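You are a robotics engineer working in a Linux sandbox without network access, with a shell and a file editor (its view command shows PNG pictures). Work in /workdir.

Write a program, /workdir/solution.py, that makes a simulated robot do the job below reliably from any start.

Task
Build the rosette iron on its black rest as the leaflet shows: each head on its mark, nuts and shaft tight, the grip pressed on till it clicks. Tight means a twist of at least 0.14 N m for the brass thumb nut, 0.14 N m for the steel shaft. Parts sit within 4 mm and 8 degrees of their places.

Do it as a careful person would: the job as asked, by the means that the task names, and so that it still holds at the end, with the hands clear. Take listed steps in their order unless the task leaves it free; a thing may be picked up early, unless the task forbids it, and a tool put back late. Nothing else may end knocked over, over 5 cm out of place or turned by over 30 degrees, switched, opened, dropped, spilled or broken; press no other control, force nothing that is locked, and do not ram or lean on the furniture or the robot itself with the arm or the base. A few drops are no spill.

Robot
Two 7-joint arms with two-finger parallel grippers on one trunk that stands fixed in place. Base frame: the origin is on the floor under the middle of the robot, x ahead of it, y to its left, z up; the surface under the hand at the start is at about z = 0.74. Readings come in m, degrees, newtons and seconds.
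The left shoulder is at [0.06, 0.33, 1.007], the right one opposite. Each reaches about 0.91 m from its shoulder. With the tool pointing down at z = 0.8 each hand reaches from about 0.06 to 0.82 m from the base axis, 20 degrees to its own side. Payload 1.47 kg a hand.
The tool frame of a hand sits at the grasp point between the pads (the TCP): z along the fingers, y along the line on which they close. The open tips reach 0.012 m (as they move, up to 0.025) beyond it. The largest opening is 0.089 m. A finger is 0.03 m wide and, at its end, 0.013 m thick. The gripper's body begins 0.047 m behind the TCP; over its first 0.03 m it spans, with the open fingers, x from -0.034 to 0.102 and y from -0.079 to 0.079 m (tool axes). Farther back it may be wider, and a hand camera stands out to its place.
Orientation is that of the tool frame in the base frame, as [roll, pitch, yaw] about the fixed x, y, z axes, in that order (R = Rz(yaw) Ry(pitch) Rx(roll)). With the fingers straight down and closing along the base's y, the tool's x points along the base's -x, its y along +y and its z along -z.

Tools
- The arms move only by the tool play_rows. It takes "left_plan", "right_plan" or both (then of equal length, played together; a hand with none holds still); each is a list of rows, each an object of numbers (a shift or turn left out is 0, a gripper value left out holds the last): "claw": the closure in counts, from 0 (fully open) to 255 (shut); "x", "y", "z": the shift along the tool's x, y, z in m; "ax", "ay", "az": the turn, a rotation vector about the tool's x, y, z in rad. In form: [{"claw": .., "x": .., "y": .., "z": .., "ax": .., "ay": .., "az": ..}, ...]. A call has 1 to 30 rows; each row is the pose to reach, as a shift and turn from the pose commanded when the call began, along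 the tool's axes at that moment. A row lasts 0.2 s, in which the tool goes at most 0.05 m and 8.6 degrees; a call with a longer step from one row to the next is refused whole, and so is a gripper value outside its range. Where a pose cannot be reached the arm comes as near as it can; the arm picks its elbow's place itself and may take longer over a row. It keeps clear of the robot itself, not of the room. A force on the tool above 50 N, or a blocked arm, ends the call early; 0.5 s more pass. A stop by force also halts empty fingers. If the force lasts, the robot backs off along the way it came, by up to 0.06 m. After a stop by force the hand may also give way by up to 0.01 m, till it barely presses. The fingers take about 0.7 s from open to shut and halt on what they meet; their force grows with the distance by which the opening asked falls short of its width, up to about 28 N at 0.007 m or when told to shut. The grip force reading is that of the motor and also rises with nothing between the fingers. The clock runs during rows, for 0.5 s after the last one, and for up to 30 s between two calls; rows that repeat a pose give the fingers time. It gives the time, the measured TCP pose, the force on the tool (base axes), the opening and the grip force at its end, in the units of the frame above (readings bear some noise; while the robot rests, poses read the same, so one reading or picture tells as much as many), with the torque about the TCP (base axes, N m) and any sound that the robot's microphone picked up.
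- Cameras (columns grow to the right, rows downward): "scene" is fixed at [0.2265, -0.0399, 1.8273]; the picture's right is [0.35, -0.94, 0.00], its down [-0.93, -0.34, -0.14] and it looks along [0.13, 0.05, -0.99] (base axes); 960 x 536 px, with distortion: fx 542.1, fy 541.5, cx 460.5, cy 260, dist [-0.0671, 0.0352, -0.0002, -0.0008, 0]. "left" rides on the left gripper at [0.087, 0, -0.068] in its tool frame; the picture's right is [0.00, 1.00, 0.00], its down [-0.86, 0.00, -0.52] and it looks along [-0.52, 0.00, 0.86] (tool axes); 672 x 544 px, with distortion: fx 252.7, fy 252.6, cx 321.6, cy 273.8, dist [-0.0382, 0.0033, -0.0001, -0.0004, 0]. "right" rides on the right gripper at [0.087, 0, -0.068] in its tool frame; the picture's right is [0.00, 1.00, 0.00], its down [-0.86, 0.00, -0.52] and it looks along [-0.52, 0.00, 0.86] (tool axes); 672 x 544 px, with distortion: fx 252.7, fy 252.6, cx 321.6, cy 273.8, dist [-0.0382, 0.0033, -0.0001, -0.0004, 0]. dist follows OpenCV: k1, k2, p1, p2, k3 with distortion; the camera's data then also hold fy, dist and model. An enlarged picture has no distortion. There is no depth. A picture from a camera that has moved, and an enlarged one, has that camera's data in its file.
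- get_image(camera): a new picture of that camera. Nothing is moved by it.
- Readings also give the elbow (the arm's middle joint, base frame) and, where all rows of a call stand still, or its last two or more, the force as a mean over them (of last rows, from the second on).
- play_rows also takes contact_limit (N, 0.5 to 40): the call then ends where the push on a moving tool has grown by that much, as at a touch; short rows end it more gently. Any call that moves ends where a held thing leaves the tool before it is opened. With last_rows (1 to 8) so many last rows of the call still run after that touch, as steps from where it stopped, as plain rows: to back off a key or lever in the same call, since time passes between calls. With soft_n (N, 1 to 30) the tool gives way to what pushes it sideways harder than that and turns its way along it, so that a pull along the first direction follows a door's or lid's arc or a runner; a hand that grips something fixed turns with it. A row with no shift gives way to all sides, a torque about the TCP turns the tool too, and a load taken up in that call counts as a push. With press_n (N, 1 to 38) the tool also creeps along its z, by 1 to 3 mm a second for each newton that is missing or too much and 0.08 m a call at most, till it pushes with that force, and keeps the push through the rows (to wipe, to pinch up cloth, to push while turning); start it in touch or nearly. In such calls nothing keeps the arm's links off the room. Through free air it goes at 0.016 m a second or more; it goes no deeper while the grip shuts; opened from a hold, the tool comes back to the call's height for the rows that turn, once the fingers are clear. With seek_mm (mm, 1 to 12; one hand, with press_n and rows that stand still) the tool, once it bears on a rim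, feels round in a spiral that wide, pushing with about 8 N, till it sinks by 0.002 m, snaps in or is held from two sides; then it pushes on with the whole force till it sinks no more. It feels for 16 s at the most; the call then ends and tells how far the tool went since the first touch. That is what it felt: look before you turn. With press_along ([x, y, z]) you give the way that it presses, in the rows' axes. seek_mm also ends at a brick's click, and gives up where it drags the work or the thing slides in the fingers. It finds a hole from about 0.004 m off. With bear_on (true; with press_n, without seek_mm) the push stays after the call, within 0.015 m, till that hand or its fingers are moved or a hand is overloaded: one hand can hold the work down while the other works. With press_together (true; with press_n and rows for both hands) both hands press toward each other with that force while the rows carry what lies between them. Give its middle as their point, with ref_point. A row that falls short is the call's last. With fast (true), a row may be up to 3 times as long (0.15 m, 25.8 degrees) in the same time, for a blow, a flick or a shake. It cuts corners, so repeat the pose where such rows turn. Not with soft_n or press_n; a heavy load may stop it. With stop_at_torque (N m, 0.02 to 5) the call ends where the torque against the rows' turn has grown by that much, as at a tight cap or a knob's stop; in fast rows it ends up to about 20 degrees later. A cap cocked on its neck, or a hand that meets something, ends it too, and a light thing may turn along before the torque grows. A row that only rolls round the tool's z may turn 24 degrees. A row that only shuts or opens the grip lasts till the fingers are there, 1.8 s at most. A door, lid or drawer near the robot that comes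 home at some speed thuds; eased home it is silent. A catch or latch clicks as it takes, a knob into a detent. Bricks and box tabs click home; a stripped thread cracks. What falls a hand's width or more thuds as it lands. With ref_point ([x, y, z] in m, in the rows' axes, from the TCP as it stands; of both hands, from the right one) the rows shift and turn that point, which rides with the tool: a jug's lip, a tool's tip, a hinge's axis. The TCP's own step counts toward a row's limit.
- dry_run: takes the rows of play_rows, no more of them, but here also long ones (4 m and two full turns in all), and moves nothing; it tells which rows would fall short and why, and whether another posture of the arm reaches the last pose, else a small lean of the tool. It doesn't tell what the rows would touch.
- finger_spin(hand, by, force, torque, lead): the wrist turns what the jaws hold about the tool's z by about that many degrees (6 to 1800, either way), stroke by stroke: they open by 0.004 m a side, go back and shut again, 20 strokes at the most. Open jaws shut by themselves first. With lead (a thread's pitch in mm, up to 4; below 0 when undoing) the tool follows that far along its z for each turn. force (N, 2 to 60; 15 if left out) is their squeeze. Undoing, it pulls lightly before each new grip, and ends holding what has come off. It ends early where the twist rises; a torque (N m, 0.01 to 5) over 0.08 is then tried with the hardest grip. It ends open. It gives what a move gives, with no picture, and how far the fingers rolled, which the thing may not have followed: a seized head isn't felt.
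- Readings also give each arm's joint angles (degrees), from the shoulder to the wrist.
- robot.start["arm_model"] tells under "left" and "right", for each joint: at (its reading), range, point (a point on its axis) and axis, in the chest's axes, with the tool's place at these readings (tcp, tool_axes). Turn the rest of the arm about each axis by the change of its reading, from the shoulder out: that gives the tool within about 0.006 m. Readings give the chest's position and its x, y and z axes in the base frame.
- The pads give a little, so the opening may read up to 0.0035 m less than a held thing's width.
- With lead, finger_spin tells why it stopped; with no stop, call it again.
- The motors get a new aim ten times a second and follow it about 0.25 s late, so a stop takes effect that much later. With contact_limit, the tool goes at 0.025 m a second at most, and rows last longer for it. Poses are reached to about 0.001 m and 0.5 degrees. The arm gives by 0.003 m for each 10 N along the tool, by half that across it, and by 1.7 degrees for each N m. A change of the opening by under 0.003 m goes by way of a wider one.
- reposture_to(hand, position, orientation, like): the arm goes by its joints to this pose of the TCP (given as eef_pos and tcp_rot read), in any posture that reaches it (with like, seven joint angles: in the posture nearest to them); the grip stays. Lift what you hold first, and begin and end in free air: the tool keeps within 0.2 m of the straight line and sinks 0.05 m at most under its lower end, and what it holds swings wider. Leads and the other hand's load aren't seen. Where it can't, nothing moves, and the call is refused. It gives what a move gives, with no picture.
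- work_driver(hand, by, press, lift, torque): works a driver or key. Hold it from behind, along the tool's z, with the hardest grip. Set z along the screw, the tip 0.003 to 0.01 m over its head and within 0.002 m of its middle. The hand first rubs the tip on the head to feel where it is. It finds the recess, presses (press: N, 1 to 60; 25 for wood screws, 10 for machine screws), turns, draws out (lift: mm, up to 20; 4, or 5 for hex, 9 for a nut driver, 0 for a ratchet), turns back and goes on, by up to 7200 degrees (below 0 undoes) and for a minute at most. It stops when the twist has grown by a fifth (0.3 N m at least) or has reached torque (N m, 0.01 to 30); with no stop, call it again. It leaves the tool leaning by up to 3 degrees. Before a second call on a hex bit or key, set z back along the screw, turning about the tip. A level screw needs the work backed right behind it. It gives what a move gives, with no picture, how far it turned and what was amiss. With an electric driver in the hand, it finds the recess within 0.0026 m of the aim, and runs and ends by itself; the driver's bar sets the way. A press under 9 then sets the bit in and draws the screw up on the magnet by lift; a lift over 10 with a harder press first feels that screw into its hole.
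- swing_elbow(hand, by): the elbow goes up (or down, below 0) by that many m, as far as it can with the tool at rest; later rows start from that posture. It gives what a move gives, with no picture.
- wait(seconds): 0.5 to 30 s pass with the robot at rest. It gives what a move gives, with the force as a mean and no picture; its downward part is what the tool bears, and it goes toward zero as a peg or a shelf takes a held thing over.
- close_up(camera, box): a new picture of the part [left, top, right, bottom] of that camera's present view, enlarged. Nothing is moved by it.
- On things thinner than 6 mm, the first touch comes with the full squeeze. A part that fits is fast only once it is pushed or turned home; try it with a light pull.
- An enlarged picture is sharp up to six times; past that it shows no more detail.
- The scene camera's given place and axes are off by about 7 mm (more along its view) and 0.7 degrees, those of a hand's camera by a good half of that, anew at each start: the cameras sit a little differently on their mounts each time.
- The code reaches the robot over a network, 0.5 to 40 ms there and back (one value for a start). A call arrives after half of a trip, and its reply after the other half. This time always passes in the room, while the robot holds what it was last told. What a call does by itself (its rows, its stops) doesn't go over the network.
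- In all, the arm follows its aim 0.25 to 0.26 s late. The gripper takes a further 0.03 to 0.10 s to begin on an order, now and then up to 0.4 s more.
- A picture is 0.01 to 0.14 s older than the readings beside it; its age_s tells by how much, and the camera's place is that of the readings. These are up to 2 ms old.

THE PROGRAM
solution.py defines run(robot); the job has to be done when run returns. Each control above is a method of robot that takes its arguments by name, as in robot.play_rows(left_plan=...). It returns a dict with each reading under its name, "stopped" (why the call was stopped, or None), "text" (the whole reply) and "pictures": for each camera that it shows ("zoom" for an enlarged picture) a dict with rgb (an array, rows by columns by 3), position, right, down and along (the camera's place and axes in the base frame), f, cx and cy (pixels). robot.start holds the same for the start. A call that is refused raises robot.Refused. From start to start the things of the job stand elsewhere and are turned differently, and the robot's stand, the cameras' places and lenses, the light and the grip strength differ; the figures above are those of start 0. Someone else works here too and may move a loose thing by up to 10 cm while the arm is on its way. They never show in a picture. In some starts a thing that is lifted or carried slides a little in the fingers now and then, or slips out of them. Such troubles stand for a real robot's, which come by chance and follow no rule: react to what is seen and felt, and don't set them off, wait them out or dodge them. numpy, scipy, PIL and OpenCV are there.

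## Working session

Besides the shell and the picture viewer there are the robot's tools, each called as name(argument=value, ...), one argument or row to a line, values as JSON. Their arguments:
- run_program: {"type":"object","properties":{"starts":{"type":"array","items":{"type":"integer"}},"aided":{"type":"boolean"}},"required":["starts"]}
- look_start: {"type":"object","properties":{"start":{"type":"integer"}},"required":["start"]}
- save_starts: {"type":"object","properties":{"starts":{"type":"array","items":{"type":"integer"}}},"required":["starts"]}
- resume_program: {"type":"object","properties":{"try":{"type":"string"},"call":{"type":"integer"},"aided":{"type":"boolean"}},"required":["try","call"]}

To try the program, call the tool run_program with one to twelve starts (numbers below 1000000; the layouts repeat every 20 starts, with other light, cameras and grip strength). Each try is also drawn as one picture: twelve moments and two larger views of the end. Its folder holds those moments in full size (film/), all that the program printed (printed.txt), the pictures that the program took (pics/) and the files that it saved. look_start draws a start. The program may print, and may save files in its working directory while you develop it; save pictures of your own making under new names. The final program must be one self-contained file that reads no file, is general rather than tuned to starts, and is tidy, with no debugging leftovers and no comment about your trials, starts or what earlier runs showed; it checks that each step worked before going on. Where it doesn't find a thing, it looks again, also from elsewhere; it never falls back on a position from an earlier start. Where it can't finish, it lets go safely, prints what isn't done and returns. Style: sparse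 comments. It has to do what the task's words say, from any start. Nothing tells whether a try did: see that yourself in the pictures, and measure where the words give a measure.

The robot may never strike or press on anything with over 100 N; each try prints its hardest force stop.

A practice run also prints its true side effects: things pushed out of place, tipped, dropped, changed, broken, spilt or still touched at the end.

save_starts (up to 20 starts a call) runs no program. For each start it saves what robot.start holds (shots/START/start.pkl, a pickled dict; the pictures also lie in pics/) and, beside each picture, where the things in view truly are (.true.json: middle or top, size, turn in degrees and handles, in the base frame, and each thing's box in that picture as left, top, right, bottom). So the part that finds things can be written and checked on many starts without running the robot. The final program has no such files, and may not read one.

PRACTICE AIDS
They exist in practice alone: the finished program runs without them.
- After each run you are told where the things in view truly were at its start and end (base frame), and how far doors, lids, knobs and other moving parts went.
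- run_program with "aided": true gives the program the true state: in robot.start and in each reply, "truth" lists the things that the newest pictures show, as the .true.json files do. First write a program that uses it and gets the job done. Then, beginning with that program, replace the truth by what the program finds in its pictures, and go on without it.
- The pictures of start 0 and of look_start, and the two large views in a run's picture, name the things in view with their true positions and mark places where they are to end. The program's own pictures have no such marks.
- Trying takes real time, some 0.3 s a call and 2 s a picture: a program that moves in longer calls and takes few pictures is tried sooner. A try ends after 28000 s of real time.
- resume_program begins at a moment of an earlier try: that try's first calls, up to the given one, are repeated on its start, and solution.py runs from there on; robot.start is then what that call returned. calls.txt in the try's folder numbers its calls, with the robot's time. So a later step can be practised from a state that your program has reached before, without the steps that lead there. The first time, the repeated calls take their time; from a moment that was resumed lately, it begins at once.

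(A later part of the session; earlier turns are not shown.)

```bash
cd /workdir && cat src/e_bench.py src/f_cell.py
```

```text
# ---------------------------------------------------------------- what stands on the bench

class Thing:
    def __init__(self, kind, pose, score=1.0):
        self.kind, self.pose, self.score, self.shape = kind, pose, score, SHAPES[kind]
        self.blocked, self.failures = [], []

    @property
    def middle(self):
        return self.pose.out([0, 0, self.shape.height / 2])

    @property
    def lowest(self):
        return self.pose.out(self.shape.cloud)[:, 2].min()

    def bounds(self, margin):
        cloud = self.pose.out(self.shape.cloud[::7])
        return np.vstack([cloud + margin * way for way in np.vstack([np.eye(3)[:2], -np.eye(3)[:2]])])

    def covers(self, place, margin):
        return distances(self.pose.out(self.shape.cloud[::3]), [place]).min() < margin


def hand_hull(gap, shut):
    """Points on the underside of the closing fingers, the body, camera and wrist, in the tool's axes."""
    tip, inner, outer = finger_tip(shut) / MM, shut / 2 / MM, gap / 2 / MM
    boxes = [(-15, 15, inner, outer + 9, tip), (-15, 15, inner, outer + 16, tip - 14),
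             (-20, 20, inner, outer + 28, tip - 36), (-20, 20, inner, min(outer + 42, 82), tip - 48),
             (-38, 40, 0, 82, -45), (40, 114, 0, 30, -50)]
    points = [np.c_[circle(r)[::2], np.full(37, z)] for r, z in ((70, -130), (110, -200), (110, -260))]
    for x0, x1, y0, y1, z in boxes:
        x, y = np.meshgrid(*(np.linspace(a, b, int((b - a) / 4) + 2) for a, b in ((x0, x1), (y0, y1))))
        points += [np.c_[x.ravel(), side * y.ravel(), np.full(x.size, z)] for side in (-1, 1)]
    return np.vstack(points) * MM


BODY = np.array([point for point in hand_hull(0.02, 0.02) if point[2] < -0.04])


class Bench:
    def __init__(self, rest):
        self.rest = rest
        self.low, self.high = rest.p[:2] + [-0.24, -0.55], rest.p[:2] + [0.42, 0.55]
        self.grid = Grid(self.low - 0.15, self.high + 0.15, 2 * MM)
        self.ground = {name: np.zeros(self.grid.shape, np.uint8) for name in ('wood', 'green', 'blue', 'paper')}
        self.fixed = np.full(self.grid.shape, BENCH, np.float32)
        self.loose, self.built = [], {}
        self.bumps, self.doubted = [], []

    def doubt(self, thing):
        self.loose.remove(thing)
        self.doubted.append(thing)

    def lacks(self, kind):
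        return sum(thing.kind == kind for thing in self.loose + list(self.built.values())) < PARTS[kind].count

    def note_ground(self, search):
        cells = search.grid.cell(self.grid.points(0)).astype(np.float32)
        for name, mask in self.ground.items():
            seen = search.paper if name == 'paper' else (search.tone(name, 0) > 0.5) & search.open
            mask |= cv2.remap(seen.astype(np.uint8), cells[..., 0], cells[..., 1], cv2.INTER_NEAREST)
        blue = tidy(self.ground['blue'], 3, 25)
        raised = 5.5 * tidy(self.ground['green'], 5, 9) + 9.0 * blue + 66.0 * cv2.erode(blue, disc(13))
        self.fixed = (BENCH + np.maximum(raised * MM, self.leaflet())).astype(np.float32)

    def leaflet(self):
        """Heights of the leaflet, which leans back from a straight foot behind the rest."""
        places = self.grid.points(0)[..., :2]
        paper = (self.ground['paper'] > 0) & (places[..., 0] > self.rest.p[0] + 0.1)
        paper &= np.abs(places[..., 1] - self.rest.p[1]) < 0.42
        rows = np.nonzero(paper.any(1))[0]
        if len(rows) < 40:
            return 0
        front = self.grid.place(np.c_[paper[rows].argmax(1), rows])
        best = (0, None, None)
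        for angle in np.arange(-30, 30.1, 0.5):
            depth = front @ polar(1, angle * DEG)
            near = np.abs(depth[::5, None] - depth) < 3 * MM
            inliers = near[near.sum(1).argmax()]
            best = max(best, (inliers.sum(), angle, front[inliers]), key=lambda b: b[0])
        back, along = polar(1, best[1] * DEG), polar(1, (best[1] + 90) * DEG)
        depth, span = places @ back - np.median(best[2] @ back) + 6 * MM, best[2] @ along
        within = (places @ along > span.min() - 8 * MM) & (places @ along < span.max() + 8 * MM)
        return np.clip(2.1 * depth, 0, 0.27) * within

    def on_rest(self, place, margin=0.0):
        return np.abs((place[..., :2] - self.rest.p[:2]) @ self.rest.R[:2, :2]).max(-1) < 0.08 + margin

    def level(self, place):
        """About where the surface is."""
        return BENCH + (12 if self.on_rest(place) else 4) * MM

    def lay(self, kind, pose):
        thing = Thing(kind, pose)
        return pose.raised(self.level(thing.middle) - thing.lowest)

    def heights(self, without=None):
        heights = self.fixed.copy()
        corners = self.rest.out(np.array([[1, 1, 0], [1, -1, 0], [-1, -1, 0], [-1, 1, 0]]) * 0.08)
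        cv2.fillConvexPoly(heights, np.int32(np.round(self.grid.cell(corners))), BENCH + 13 * MM)
        for thing in self.loose + list(self.built.values()):
            if thing is not without:
                cloud = thing.pose.out(thing.shape.cloud)
                cells = np.clip(np.round(self.grid.cell(cloud)).astype(int), 0, np.array(self.grid.shape[::-1]) - 1)
                np.maximum.at(heights, (cells[:, 1], cells[:, 0]), cloud[:, 2])
        return heights

    def crowding(self, hull, without=None):
        """A cost of tool poses: 0 with room all round, over 100 where the hand would hit something."""
        heights = self.heights(without)
        heights[self.grid.points(0)[..., 1] > self.high[1] - 0.02] = 2
        grown = np.dstack([cv2.dilate(heights, disc(cells)) for cells in (3, 5, 9, 15)])
        margin = np.where(hull[:, 2] > 0.015, MM, 4 * MM)

        def cost(tool):
            points = tool.out(hull)
            hits = (self.grid.read(grown, points) > (points[:, 2] - margin)[:, None]).sum(0)
            return ((hits > 0) + 0.002 * np.minimum(hits, 200)) @ [100, 30, 10, 4]
        return cost

    def headroom(self, a, b, load):
        """The TCP height for going from pose a to pose b."""
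        heights = cv2.dilate(self.heights(), np.ones((3, 3)))[::3, ::3]
        places = self.grid.points(0)[::3, ::3, :2] - a.p[:2]
        way = (b.p - a.p)[:2]
        share = np.clip(places @ way / max(way @ way, 1e-9), 0, 1)
        away = np.linalg.norm(places - share[..., None] * way, axis=2)
        drop = 0.025
        if load:
            drop = 0.015 + max(drop, *(tool.p[2] - Thing(load.kind, tool * load.pose).lowest for tool in (a, b)))
        body = np.vstack([BODY @ tool.R.T for tool in (a, b)])
        body = body[body[:, 2] < 0.08]
        tips = max(heights[away < 0.08].max(initial=0), BENCH + 0.092) + drop
        return max(tips, heights[away < np.hypot(*body.T[:2]).max() + 0.007].max(initial=0) - body[:, 2].min()) + 0.015

    def free_spots(self, near, radius, allowed):
        """The nearest level, empty places for a thing of this radius."""
        taken = (self.heights() > BENCH + 7 * MM).astype(np.uint8)
        room = cv2.distanceTransform(1 - taken, cv2.DIST_L2, 3) * self.grid.step
        places = self.grid.points(BENCH)
        cost = np.linalg.norm(places[..., :2] - near[:2], axis=2) + 3 * np.maximum(radius + 0.05 - room, 0)
        wood, green = tidy(self.ground['wood'], 3, 5), tidy(self.ground['green'], 5, 3)
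        size = disc(2 * (radius + 0.015) / self.grid.step)
        level = cv2.erode(wood & (1 - green), size) | cv2.erode(green, size)
        inside = ((places[..., :2] > self.low + [0.18, 0.08]) & (places[..., :2] < self.high - 0.08)).all(2)
        cost = np.where((level > 0) & (room > radius + 0.015) & inside, cost + 0.15 * green, np.inf)
        places[..., 2] += 8 * MM * green
        spots = np.zeros((0, 3))
        for k in np.argsort(cost, axis=None)[:np.isfinite(cost).sum():5]:
            place = places.reshape(-1, 3)[k]
            if distances(np.vstack([spots, *self.bumps]), [place]).min(initial=1) > 0.05 and allowed(place):
                spots = np.vstack([spots, place])
                if len(spots) == 12:
                    break
        return spots


# ---------------------------------------------------------------- looking round

# how many, least match; in mm: height of the pinch, reach of the tips beyond it, opening before, width;
# in degrees: the tilt from which it drops back onto its foot, its tilt when it lies, other tilts after a fall
Part = namedtuple('Part', 'count least pinch depth opening width stands lies falls')
PARTS = {'cross': Part(1, 0.35, 11, 4.7, 40, 20, 35, 150, (15,)),
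         **{kind: Part(1, 0.38, 32, 12, 36, 12, 33, 115, (15,)) for kind in HEADS},
         'guard': Part(1, 0.36, 5, 3.3, 76, 56, 70, 90, (20, 180, 160)),
         'grip': Part(1, 0.29, 58, 18, 48, 27, 5, 87, (70, 105)),
         'shaft': Part(1, 0.32, 47, 9.3, 36, 13, 7, 95, (78, 110)),
         'nut': Part(4, 0.26, 6, 4, 36, 21, 50, 90, (25, 45, 135, 155, 180))}


class Cell:
    """The two arms, and what they have seen of the bench."""

    def __init__(self, robot):
        self.robot = robot
        self.arms = [Arm(robot, hand) for hand in ('left', 'right')]
        self.bench = None

    def set_up(self):
        for arm in self.arms:
            arm.reposture(pointing_down([0.44, arm.pose.p[1] + 0.08 * arm.side, 1.04], 90 * arm.side))
        self.bench = Bench(self.spot_rest())
        for arm, away in zip(self.arms, (0.34, -0.48)):
            arm.home = pointing_down([0.42, self.bench.rest.p[1] + away, 1.04], 0)
            arm.wall = self.bench.high[1] - 5 * MM
        for arm in self.arms[::-1]:
            self.take_turn(arm)
            self.set_camera(arm)
            for place in self.beat(arm):
                self.take_stock(self.look_over(arm, place, 0.35, -80 * arm.side))
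        self.bench.rest = self.arms[0].rest

    def spot_rest(self):
        for shift in (0, -0.06, 0.12):
            for arm in self.arms:
                arm.move(Pose(arm.aim.p + [shift, 0, 0], arm.aim.R))
                rest = find_rest(arm.look(arm.aim.out(lattice(np.eye(3), 300, 300, 0, step=0.3) + [-0.1, 0, 0.3])))
                if rest is not None:
                    return rest
        raise Trouble('the rest was not found')

    def set_camera(self, arm):
        rest, views = self.bench.rest, []
        yaw = arm.bearing(rest.p)
        corners = rest.out(lattice(np.eye(3), 80, 80, 0, step=0.08))
        for swing, lean, ahead, aside, height in ((-80, 0, 0, 0, 0.13), (-40, 0, 0, 0.1, 0.2), (0, 0, -0.07, 0, 0.26),
                                                  (0, 22, -0.03, 0, 0.17), (40, 0, 0, -0.1, 0.2), (80, 0, 0, 0, 0.13)):
            tool = pointing_down(rest.p + height * UP, yaw - swing * arm.side, lean)
            tool = Pose(tool.out([ahead, -aside * arm.side, 0]), tool.R)
            while arm.spare_reach(tool) < 0.02:
                tool.p -= 0.01 * unit((tool.p - arm.shoulder) * [1, 1, 0])
            self.travel(arm, tool, gap=0.088)
            views.append(arm.look(corners))
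        arm.mount, arm.rest, _ = calibrate(views)

    def beat(self, arm, shift=0.0):
        """Places from over which an arm sees its side of the bench."""
        return [self.bench.rest.p + [dx - 0.04 + shift, (dy + shift) * arm.side, 0]
                for dx, dy in ((0, 0.09), (0.2, 0.09), (0.2, 0.33), (0, 0.33))]

    def take_turn(self, arm):
        """Gets the other arm out of the way."""
        other = self.arms[arm is self.arms[0]]
        if np.linalg.norm(other.aim.p - other.home.p) > 0.01:
            self.travel(other, other.home)

    def lifted(self, arm, pose, z):
        pose = pose.raised(max(z - pose.p[2], 0))
        for _ in range(12):
            if arm.spare_reach(pose) < 0.008:
                pose.p -= 0.004 * unit((pose.p - arm.shoulder) * [1, 1, 0])
        return pose

    def travel(self, arm, goal, gap=None):
        """Up, across and down; by the joints where the elbow would not follow."""
        z = self.bench.headroom(arm.aim, goal, arm.load)
        way = [self.lifted(arm, pose, z) for pose in (arm.aim, goal) if pose.p[2] < z - MM] + [goal]
        if not arm.follows(arm.path(way)):
            if arm.aim.p[2] < z + 0.04:
                arm.move(self.lifted(arm, arm.aim, z + 0.045), settle=0)
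            arm.reposture(self.lifted(arm, goal, z + 0.045))
            way = [goal]
        arm.move(*way, gap=gap)

    def choose(self, arm, options, hull, without=None, make=lambda tool: tool):
        """The best of (cost, tool pose, or what make turns into one) that is in reach and has room."""
        crowding, best = self.bench.crowding(hull, without), (100, None)
        for cost, option in sorted(options, key=lambda option: option[0]):
            if cost >= best[0]:
                break
            tool = make(option)
            if tool is not None and abs(arm.twist(tool)) < 155 and arm.spare_reach(tool) > 0.008:
                cost += abs(arm.twist(tool)) / 100 + abs(arm.twist(tool) - arm.twist(arm.aim)) / 80 + crowding(tool)
                if cost < best[0] and arm.posture(tool) is not None:
                    best = cost, tool
        if best[1] is None:
            raise NoRoom(f'the {arm.hand} hand has no room or reach there')
        return best[1]

    def look_over(self, arm, place, distance, yaw):
        """A wide picture from above, with the hand near this yaw."""
        back = Pose(np.array([0.17 * distance, 0, -distance]) - arm.camera.p)
        options = []
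        for swing, lean, share in product(range(-180, 180, 20), (0, 12, 24, -12), (0, 0.25, 0.5)):
            tool = pointing_down(place + share * (arm.home.p - place) * [1, 1, 0], yaw + swing, lean) * back
            cramped = max(0.3 - distances([tool.p], [arm.shoulder])[0, 0], 0)
            options.append((abs(swing) / 20 + abs(lean) / 3 + 100 * share + 80 * cramped, tool))
        self.travel(arm, self.choose(arm, options, hand_hull(0.089, 0.02)))
        field = lattice(np.diag([0.8, 1, 1]), 100, 100, 0, step=0.1) * distance / 0.21
        return arm.look((arm.aim * back.inverse()).out(field))

    def take_stock(self, view, lost=None):
        """Brings the list of loose parts up to date with a picture; gives the odd places if lost stays lost."""
        bench = self.bench
        search = Search(view, bench)
        bench.note_ground(search)
        for thing in [t for t in bench.loose if view.sees(t.bounds(4 * MM)).all()]:
            thing.pose = fit([view], thing.shape, thing.pose, (2, 2, 0.01, 0.01, 0.01, 3))[0]
            thing.score = search.belief(thing.kind, thing.pose)
            if thing.score < 1:
                bench.loose.remove(thing)
        for kind in PARTS:
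            if sum(thing.kind == kind for thing in bench.built.values()) < PARTS[kind].count:
                self.seek_standing(search, kind, False)
        if lost is None or not bench.lacks(lost):
            return []
        search.ground |= search.on_rest
        self.seek_standing(search, lost, True)
        return self.seek_fallen(search, lost) if bench.lacks(lost) and lost != 'nut' else []

    def seek_standing(self, search, kind, on_rest):
        view = search.view
        for guess in search.guesses(kind, 2 + 2 * (kind in ('shaft', 'grip') or on_rest) + 4 * (kind == 'nut')):
            place = view.on_plane(view.project(guess.p), self.bench.level(guess.p))
            rivals = self.rivals(Thing(kind, guess))
            if self.bench.on_rest(place) == on_rest and not any(r.score > 1.25 or r.kind == kind for r in rivals):
                starts = scan([view], SHAPES[kind], [Pose(place, guess.R)], lattice(np.eye(3), 7, 7, 0), 2)
                spread = (6, 6, 0.5, 0.01, 0.01, 6) if kind == 'nut' else (6, 6, 3, 5, 5, 6)
                self.admit(search, kind, best_fit([view], SHAPES[kind], starts, spread, keep=1)[0])

    def seek_fallen(self, search, kind):
        view, bench, part, shape = search.view, self.bench, PARTS[kind], SHAPES[kind]
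        spots = search.tangles(bench.loose + list(bench.built.values()), 4)
        anchor, reach = (7 * MM, 22) if kind in HEADS else (shape.height / 2, 54)
        found = []
        for place in spots:
            poses = [bench.lay(kind, Pose([*place, 0], R) * Pose(-anchor * UP))
                     for R in shape.attitudes((0, part.lies, *part.falls), 12 if kind in HEADS else 8)]
            poses = [pose for pose in poses if not (shape.period and view.edge_on(pose))]
            starts = scan([view], shape, poses, lattice(np.eye(3), reach, reach, 0, step=2 * MM), 8, 1.0)
            pose, score = best_fit([view], shape, starts, (6, 6, 3, 8, 8, 8))
            if not (shape.period and view.edge_on(pose)) and not self.rivals(Thing(kind, pose)):
                found.append((score, pose))
        if found:
            self.admit(search, kind, max(found, key=lambda pair: pair[0])[1])
        return spots if bench.lacks(kind) else []

    def rivals(self, thing):
        return [other for other in self.bench.loose if other.covers(thing.middle, 4 * MM)]

    def admit(self, search, kind, pose):
        thing = Thing(kind, pose, search.belief(kind, pose))
        rivals = self.rivals(thing)
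        doubts = sum(other.kind == kind and np.linalg.norm(other.middle - thing.middle) < 0.02 for other in self.bench.doubted)
        if search.view.sees(thing.bounds(0)).mean() > 0.9 and thing.score > max([1 + 0.3 * doubts] + [r.score for r in rivals]):
            self.bench.loose = [other for other in self.bench.loose if other not in rivals] + [thing]

    def look_for(self, arm, kind, places, yaw=None):
        """Looks over these places, and over whatever is odd there, till a part of this kind turns up."""
        yaw = split_turn(arm.aim.R)[0] if yaw is None else yaw
        known, seen = sum(thing.kind == kind for thing in self.bench.loose), np.zeros((0, 2))
        queue = [(np.array([*place[:2], BENCH]), 0.34) for place in places]
        while queue and self.bench.lacks(kind) and sum(thing.kind == kind for thing in self.bench.loose) <= known:
            place, distance = queue.pop(0)
            if distances(seen, [place]).min(initial=1) > (0.1 if distance > 0.3 else 0.03):
                seen = np.vstack([seen, place[:2]])
                with suppress(NoRoom):
                    odd = self.take_stock(self.look_over(arm, place, distance, yaw), kind)
                    queue += [(np.r_[spot, BENCH], 0.24) for spot in odd[:2] if distance > 0.3]

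    def candidates(self, kind):
        """The loose parts of this kind; it looks again if it knows of none."""
        for (shift, yaw), arm in product(((0.0, 80), (-0.05, -40), (0.07, 0)), self.arms[::1 if kind in HEADS else -1]):
            if not any(thing.kind == kind for thing in self.bench.loose):
                self.take_turn(arm)
                self.look_for(arm, kind, self.beat(arm, shift), yaw * arm.side)
        found = [thing for thing in self.bench.loose if thing.kind == kind]
        if not found:
            self.bench.doubted.clear()
            raise Lost(f'the {kind} was not found')
        return found
```

```bash
cd /workdir && cat src/g_hands.py
```

```text
# ---------------------------------------------------------------- handling parts

def grasp(kind, yaw, lean=0, shift=0, lift=0):
    """The tool's pose in the frame of the part that it is to hold."""
    part = PARTS[kind]
    back = (part.depth - lift) * MM - finger_tip(part.width * MM)
    return pointing_down(UP * part.pinch * MM, yaw, lean) * Pose([shift * MM, 0, back])


def levelled(pose):
    """The nearest pose that is upright or upside down."""
    way = UP * np.sign(pose.R[2, 2])
    return Pose(pose.p, turn(np.cross(pose.R[:, 2], way)) @ pose.R)


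def askew(hold):
    return 180 - hold.tilt


class Handler(Cell):
    def fetch(self, kind, seat):
        """Takes a part of this kind so that it can be brought to the seat; stands it up or nearer first."""
        for _ in range(7):
            arm, thing = min(product(self.arms, self.candidates(kind)), key=lambda pair: self.effort(*pair, seat))
            self.take_turn(arm)
            self.examine(arm, thing, seat)
            self.pick(arm, thing, seat)
            if askew(arm.load.pose) < 28 and self.spare(arm, seat.p) > 0:
                with suppress(NoRoom):
                    self.placing(arm, seat)
                    return arm
            self.set_down(arm, seat)
        raise Trouble(f'the {kind} could not be taken upright')

    def spare(self, arm, place):
        """The arm's reach to spare over a place, less a safe distance from the other hand."""
        other = self.arms[arm is self.arms[0]]
        reach = arm.spare_reach(pointing_down([*place[:2], place[2] + 0.12], 0))
        return min(reach - 0.015, arm.side * (place[1] - other.home.p[1]) - 0.27)

    def effort(self, arm, thing, seat):
        here, there = self.spare(arm, thing.pose.p), self.spare(arm, seat.p)
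        parked = np.linalg.norm(arm.aim.p - arm.home.p) < 0.01
        return (2 * (here < 0) - 20 * min(here, 0) + (there < 0) - 3 * min(here, there, 0.08) + 0.1 * parked
                + thing.pose.tilt / 100 + 1.5 * thing.failures.count(arm.hand) - 0.5 * min(thing.score, 1.5)
                - 5 * self.bench.on_rest(thing.middle) * (len(thing.failures) < 2))

    def plan_grasp(self, arm, thing, seat, leeway=0.0):
        """The grasp with room for the fingers that is most nearly square to the part."""
        kind, part, pose = thing.kind, PARTS[thing.kind], thing.pose.raised(leeway)
        uphill = np.arctan2(pose.R[2, 1], pose.R[2, 0]) / DEG
        yaws = np.arange(0, 360, 15) if abs(pose.tilt - 90) > 74 else [uphill, uphill + 180]
        if kind == 'cross':
            yaws = np.arange(0, 360, 90)
        hull = hand_hull(part.opening * MM, part.width * MM)
        floor = thing.lowest + leeway + MM
        zs = np.arange(part.pinch - 12, part.pinch + 12, 0.5) * MM
        band = np.outer(zs[np.interp(zs, *thing.shape.profile.T, left=0, right=0) > (part.width / 2 - 0.4) * MM], UP)
        options = []
        for yaw, lean in product(yaws, range(-180, 180, 6)):
            tool = pose * grasp(kind, yaw, lean)
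            if tool.tilt > 117:
                cost = (abs(lean) - max(pose.tilt - 62, 0)) / 2 + (180 - tool.tilt) ** 2 / 220 + 8 * (lean != 0)
                cost += 25 * sum(abs(wrap(split_turn(tool.R)[0] - hit, 180)) < 25 for hit in thing.blocked)
                if thing.shape.period == 360 and pose.tilt < 30:
                    cost += 40 * (abs(arm.twist(seat * grasp(kind, yaw))) > 140)
                options += [(cost + 1.8 * abs(shift) + 12 * lift, (yaw, lean, shift, lift * part.depth))
                            for shift, lift in product((0, -4, 4, -7, 7, -10, 10), (0, 0.2, 0.4, 0.6, 0.8))]

        def make(option):
            hand = grasp(kind, *option)
            tool, (x, _, z) = pose * hand, hand.into(band).T
            covered = (np.abs(x) < 13.5 * MM) & (z < finger_tip(part.width * MM) - 3 * MM)
            if covered.sum() > 5 and tool.out(hull[hull[:, 2] > 0.015])[:, 2].min() > floor:
                cloud = hand.into(thing.shape.cloud)
                if not any(inside_hand(cloud, gap * MM).any() for gap in (part.width + 3, part.opening)):
                    return tool if arm.spare_reach(self.short_of(tool, thing)) > 0.008 else None
            return None
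        return self.choose(arm, options, hull, thing, make)

    def short_of(self, tool, thing):
        """The pose from which the fingers go in."""
        top = max(thing.pose.out(thing.shape.cloud)[:, 2].max() + 0.01, BENCH + 0.05)
        lowest = tool.out([[-0.015, 0, 0.025], [0.015, 0, 0.025], [0.114, 0, -0.05]])[:, 2].min()
        return tool * Pose([0, 0, (top - lowest) / tool.R[2, 2]])

    def examine(self, arm, thing, seat):
        """Measures a loose part in a picture from above and one from where the fingers would go in."""
        part, yaw = PARTS[thing.kind], split_turn(arm.aim.R)[0]
        thing.failures.append(arm.hand)
        with suppress(NoRoom):
            yaw = split_turn(self.plan_grasp(arm, thing, seat, 0.005).R)[0]
        wide = self.look_over(arm, thing.middle, 0.27, yaw)
        self.take_stock(wide)
        if thing in self.bench.loose:
            try:
                above = self.short_of(self.plan_grasp(arm, thing, seat, 0.005), thing)
                self.travel(arm, above, gap=part.opening * MM)
            except NoRoom:
                self.look_over(arm, thing.middle, 0.22, yaw + 120)
            pose, score = self.measure([wide, arm.look(thing.bounds(0.012))], thing)
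            if score > 0.85 * part.least:
                thing.pose = pose
                return
            self.bench.doubt(thing)
        self.look_for(arm, thing.kind, [thing.middle])
        raise Trouble(f'the {thing.kind} is not where it was')

    def measure(self, views, thing):
        """Fits a loose part to two views; a nut or the guard may lie any way up."""
        kind, shape = thing.kind, thing.shape
        shifts = lattice(np.eye(3), 4.5, 4.5, 7.5, step=1.5 * MM)
        if self.bench.on_rest(thing.middle):
            shifts = np.vstack([shifts + far * unit(views[0].eye.p - thing.middle) for far in np.arange(0, 0.07, 0.012)])
        guesses = [[thing.pose]]
        if kind in ('nut', 'guard'):
            tilts = (PARTS[kind].lies, *PARTS[kind].falls) if kind == 'nut' else ()
            groups = [[R] for R in shape.attitudes((0, 180), 360)] + [shape.attitudes([t], 20) for t in tilts if t < 180]
            guesses += [[Pose(thing.middle, R) * Pose(-UP * shape.height / 2) for R in group] for group in groups]
        found = []
        for poses in guesses:
            starts = poses[:1] + scan(views, shape, poses, shifts, 2 if len(poses) == 1 else 4, 0.7)
            pose, score = best_fit(views, shape, starts, (4, 4, 4, 8, 8, 8), keep=2)
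            if 90 - abs(pose.tilt - 90) < (10 if kind == 'nut' else 2):
                pose, score = fit(views, shape, levelled(pose), (2, 2, 2, 0.01, 0.01, 3), blurs=(0.7, 0.5, 0.35, 0.22))
            found.append((pose, score))
        return max(found, key=lambda pair: pair[1] + 0.015 * (pair[0].tilt < 1))

    def pick(self, arm, thing, seat):
        part = PARTS[thing.kind]
        tool = self.plan_grasp(arm, thing, seat)
        above = self.short_of(tool, thing)
        self.go_near(arm, above, part.opening * MM)
        if arm.touch(tool, 4, 4 * MM):
            if np.linalg.norm(arm.pose.p - tool.p) > 2 * MM:
                thing.blocked.append(split_turn(tool.R)[0])
                arm.move(above, step=0.02)
                raise Trouble(f'the fingers met something beside the {thing.kind}')
            arm.move(arm.aim.raised(1.5 * MM), settle=0)
        arm.grip()
        if abs(arm.gap - part.width * MM) > 3.5 * MM:
            arm.grip(part.opening * MM)
            arm.move(above, step=0.02)
            self.bench.doubt(thing)
            self.look_for(arm, thing.kind, [thing.middle])
            raise Trouble(f'the fingers missed the {thing.kind}')
        hold = arm.pose.inverse() * thing.pose
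        pinch = hold.out(UP * part.pinch * MM)
        R = turn(np.cross(hold.R[:, 2], unit(hold.R[:, 2] * [1, 0, 1]))) @ hold.R
        self.bench.loose.remove(thing)
        arm.load = Thing(thing.kind, Pose([pinch[0], arm.jaws[1], pinch[2]], R) * Pose(-UP * part.pinch * MM))
        arm.trail = [thing.middle]

    def go_near(self, arm, tool, gap=None):
        """Straight to a pose if it is close by, else by way of free air."""
        near = distances([tool.p], [arm.aim.p])[0, 0] < 0.015 and np.linalg.norm(turn_of(tool.R @ arm.aim.R.T)) < 20 * DEG
        if near:
            arm.move(tool, gap=gap)
        else:
            self.travel(arm, tool, gap)

    def placing(self, arm, seat):
        """The seat, turned by the part's symmetry to suit the wrist."""
        hold, width = arm.load.pose, PARTS[arm.load.kind].width * MM
        clear = seat.raised(4 * MM)
        options = [(0, clear.spun(yaw) * hold.inverse()) for yaw in range(0, 360, arm.load.shape.period or 15)]
        return (self.choose(arm, options, hand_hull(width + 0.012, width)) * hold).raised(-4 * MM)

    def present(self, arm, seat, height, around):
        """Brings the load over its seat and takes a picture of both."""
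        self.go_near(arm, (seat * arm.load.pose.inverse()).raised(height))
        held = Thing(arm.load.kind, arm.pose * arm.load.pose)
        view = arm.look(np.vstack([held.bounds(8 * MM), held.bounds(0) - 0.025 * UP, around]))
        self.check_hold(arm, view)
        return view

    def check_hold(self, arm, view):
        """Finds how the load lies in the fingers; it may have slid and swung about the pads."""
        load, part, axes = arm.load, PARTS[arm.load.kind], view.tool.R
        pose, score = fit([view], load.shape, view.tool * load.pose, (0.8, 0.5, 0.4, 0.5, 0.7, 2), axes)
        pinch = Pose(load.pose.out(UP * part.pinch * MM))
        swung = [view.tool * pinch * Pose([0, 0, 0], turn([0, pitch * DEG, 0])) * pinch.inverse() * load.pose
                 for pitch in range(-24, 25, 4)]
        slide = min(load.shape.height / MM / 2, 18)
        shifts = lattice(axes, 5 + slide * abs(axes[2, 0]), 0, slide + 3) - slide * MM * UP
        slid, slid_score = best_fit([view], load.shape, scan([view], load.shape, swung, shifts, 5), (3, 0.5, 3, 0.5, 4, 2), axes)
        if slid_score > 1.15 * score + 0.02:
            pose, score = slid, slid_score
        load.score = score / part.least
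        if load.score < 0.6:
            raise Trouble(f'the {load.kind} does not lie in the fingers as it was taken')
        load.pose = view.tool.inverse() * pose
        if askew(load.pose) < 10:
            arm.jaws[1] += 0.5 * (load.pose.out(UP * part.pinch * MM)[1] - arm.jaws[1])

    def insert(self, arm, seat, joint, nudges):
        """Lowers the load onto its mate; gives the height over the seat that it got to."""
        hold = arm.load.pose
        for nudge in nudges:
            tool = Pose(seat.p + [*nudge, 0], seat.R) * hold.inverse()
            arm.move(tool.raised(max(arm.aim.p[2] - tool.p[2], joint.entry + 3 * MM)))
            for limit in (3, 4, 5):
                arm.touch(tool.raised(joint.low - 2 * MM), limit, 2 * MM)
                height = (arm.pose * hold).p[2] - seat.p[2]
                if height < joint.high or arm.reading('wrist_force')[2] > 2 and height > joint.entry - 2.5 * MM:
                    break
            if height < joint.high:
                break
            arm.move(tool.raised(max(height, joint.entry) + 3 * MM), step=0.02, settle=0)
        return height

    def release(self, arm):
        """Lets go and rises clear of the part."""
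        thing, arm.load = Thing(arm.load.kind, arm.pose * arm.load.pose), None
        arm.grip(PARTS[thing.kind].width * MM + 0.012)
        self.withdraw(arm, thing)
        return thing

    def withdraw(self, arm, thing):
        away = self.short_of(arm.aim, thing) * Pose([0, 0, -0.012])
        if arm.aim.into(away.p)[2] < 0:
            arm.move(self.lifted(arm, away, 0), step=0.025)

    def plan_set_down(self, arm, seat):
        """The tool's pose over a free place, with the load upright if it can be, else so that it lies best."""
        load, part = arm.load, PARTS[arm.load.kind]
        takers = [other for other in self.arms if self.spare(other, seat.p) > 0]

        def allowed(place):
            far = distances([place], [arm.shoulder])[0, 0] > 0.36
            return far and self.spare(arm, place) > 0.01 and any(self.spare(other, place) > 0.01 for other in takers)

        def make(option):
            spot, swing, tool = option
            tool = upright(spot, arm.bearing(spot) + swing) * tool
            return tool if arm.spare_reach(tool * Pose([0, 0, -0.07])) > 0.01 else None

        spots = self.bench.free_spots(arm.aim.p, max(load.shape.reach, load.shape.height / 3), allowed)
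        hull = hand_hull(part.width * MM + 0.012, part.width * MM)
        square = np.arctan2(load.pose.R[0, 2], -load.pose.R[2, 2]) / DEG
        options = []
        for lean in wrap(square + np.arange(0, 360, 5)):
            tool = pointing_down([0, 0, 0], 0, lean)
            held = Thing(load.kind, tool * load.pose)
            drop = max(held.lowest - tool.out(hull[hull[:, 2] > 0.015])[:, 2].min() + MM, 0)
            tilt = held.pose.tilt
            cost = tilt / 3 if tilt < part.stands else 35 + abs(tilt - part.lies) * (1 if tilt < 120 else 0.6)
            if abs(lean) < 72:
                tool.p -= [*held.middle[:2], held.lowest - drop]
                for (k, spot), swing in product(enumerate(spots), range(-150, 151, 30)):
                    away = 0 if tilt < part.stands else abs(wrap(swing + 180 * (held.pose.R[0, 2] > 0))) / 10
                    options.append((cost + drop / MM + k / 2 + away + lean ** 2 / 500, (spot, swing, tool)))
        return self.choose(arm, options, hull, make=make)

    def set_down(self, arm, seat):
        load = arm.load
        for _ in range(3):
            tool, hold = self.plan_set_down(arm, seat), load.pose
            self.travel(arm, tool.raised(0.05))
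            with suppress(Trouble):
                self.check_hold(arm, arm.look(Thing(load.kind, arm.pose * hold).bounds(0.02)))
            if np.linalg.norm(turn_of(load.pose.R @ hold.R.T)) < 3 * DEG:
                break
        arm.touch(tool.raised(-0.008), 3, 2 * MM)
        if load.score > 0.6 and Thing(load.kind, arm.pose * load.pose).lowest > self.bench.level(tool.p) + 0.012:
            self.bench.bumps.append(tool.p)
            load.score = 0
            arm.move(tool.raised(0.05), step=0.02)
            raise Trouble(f'something is in the way of the {load.kind}')
        thing = self.release(arm)
        if thing.pose.tilt < 5:
            self.bench.loose.append(Thing(thing.kind, levelled(thing.pose)))
        else:
            self.look_for(arm, thing.kind, [thing.middle])
```

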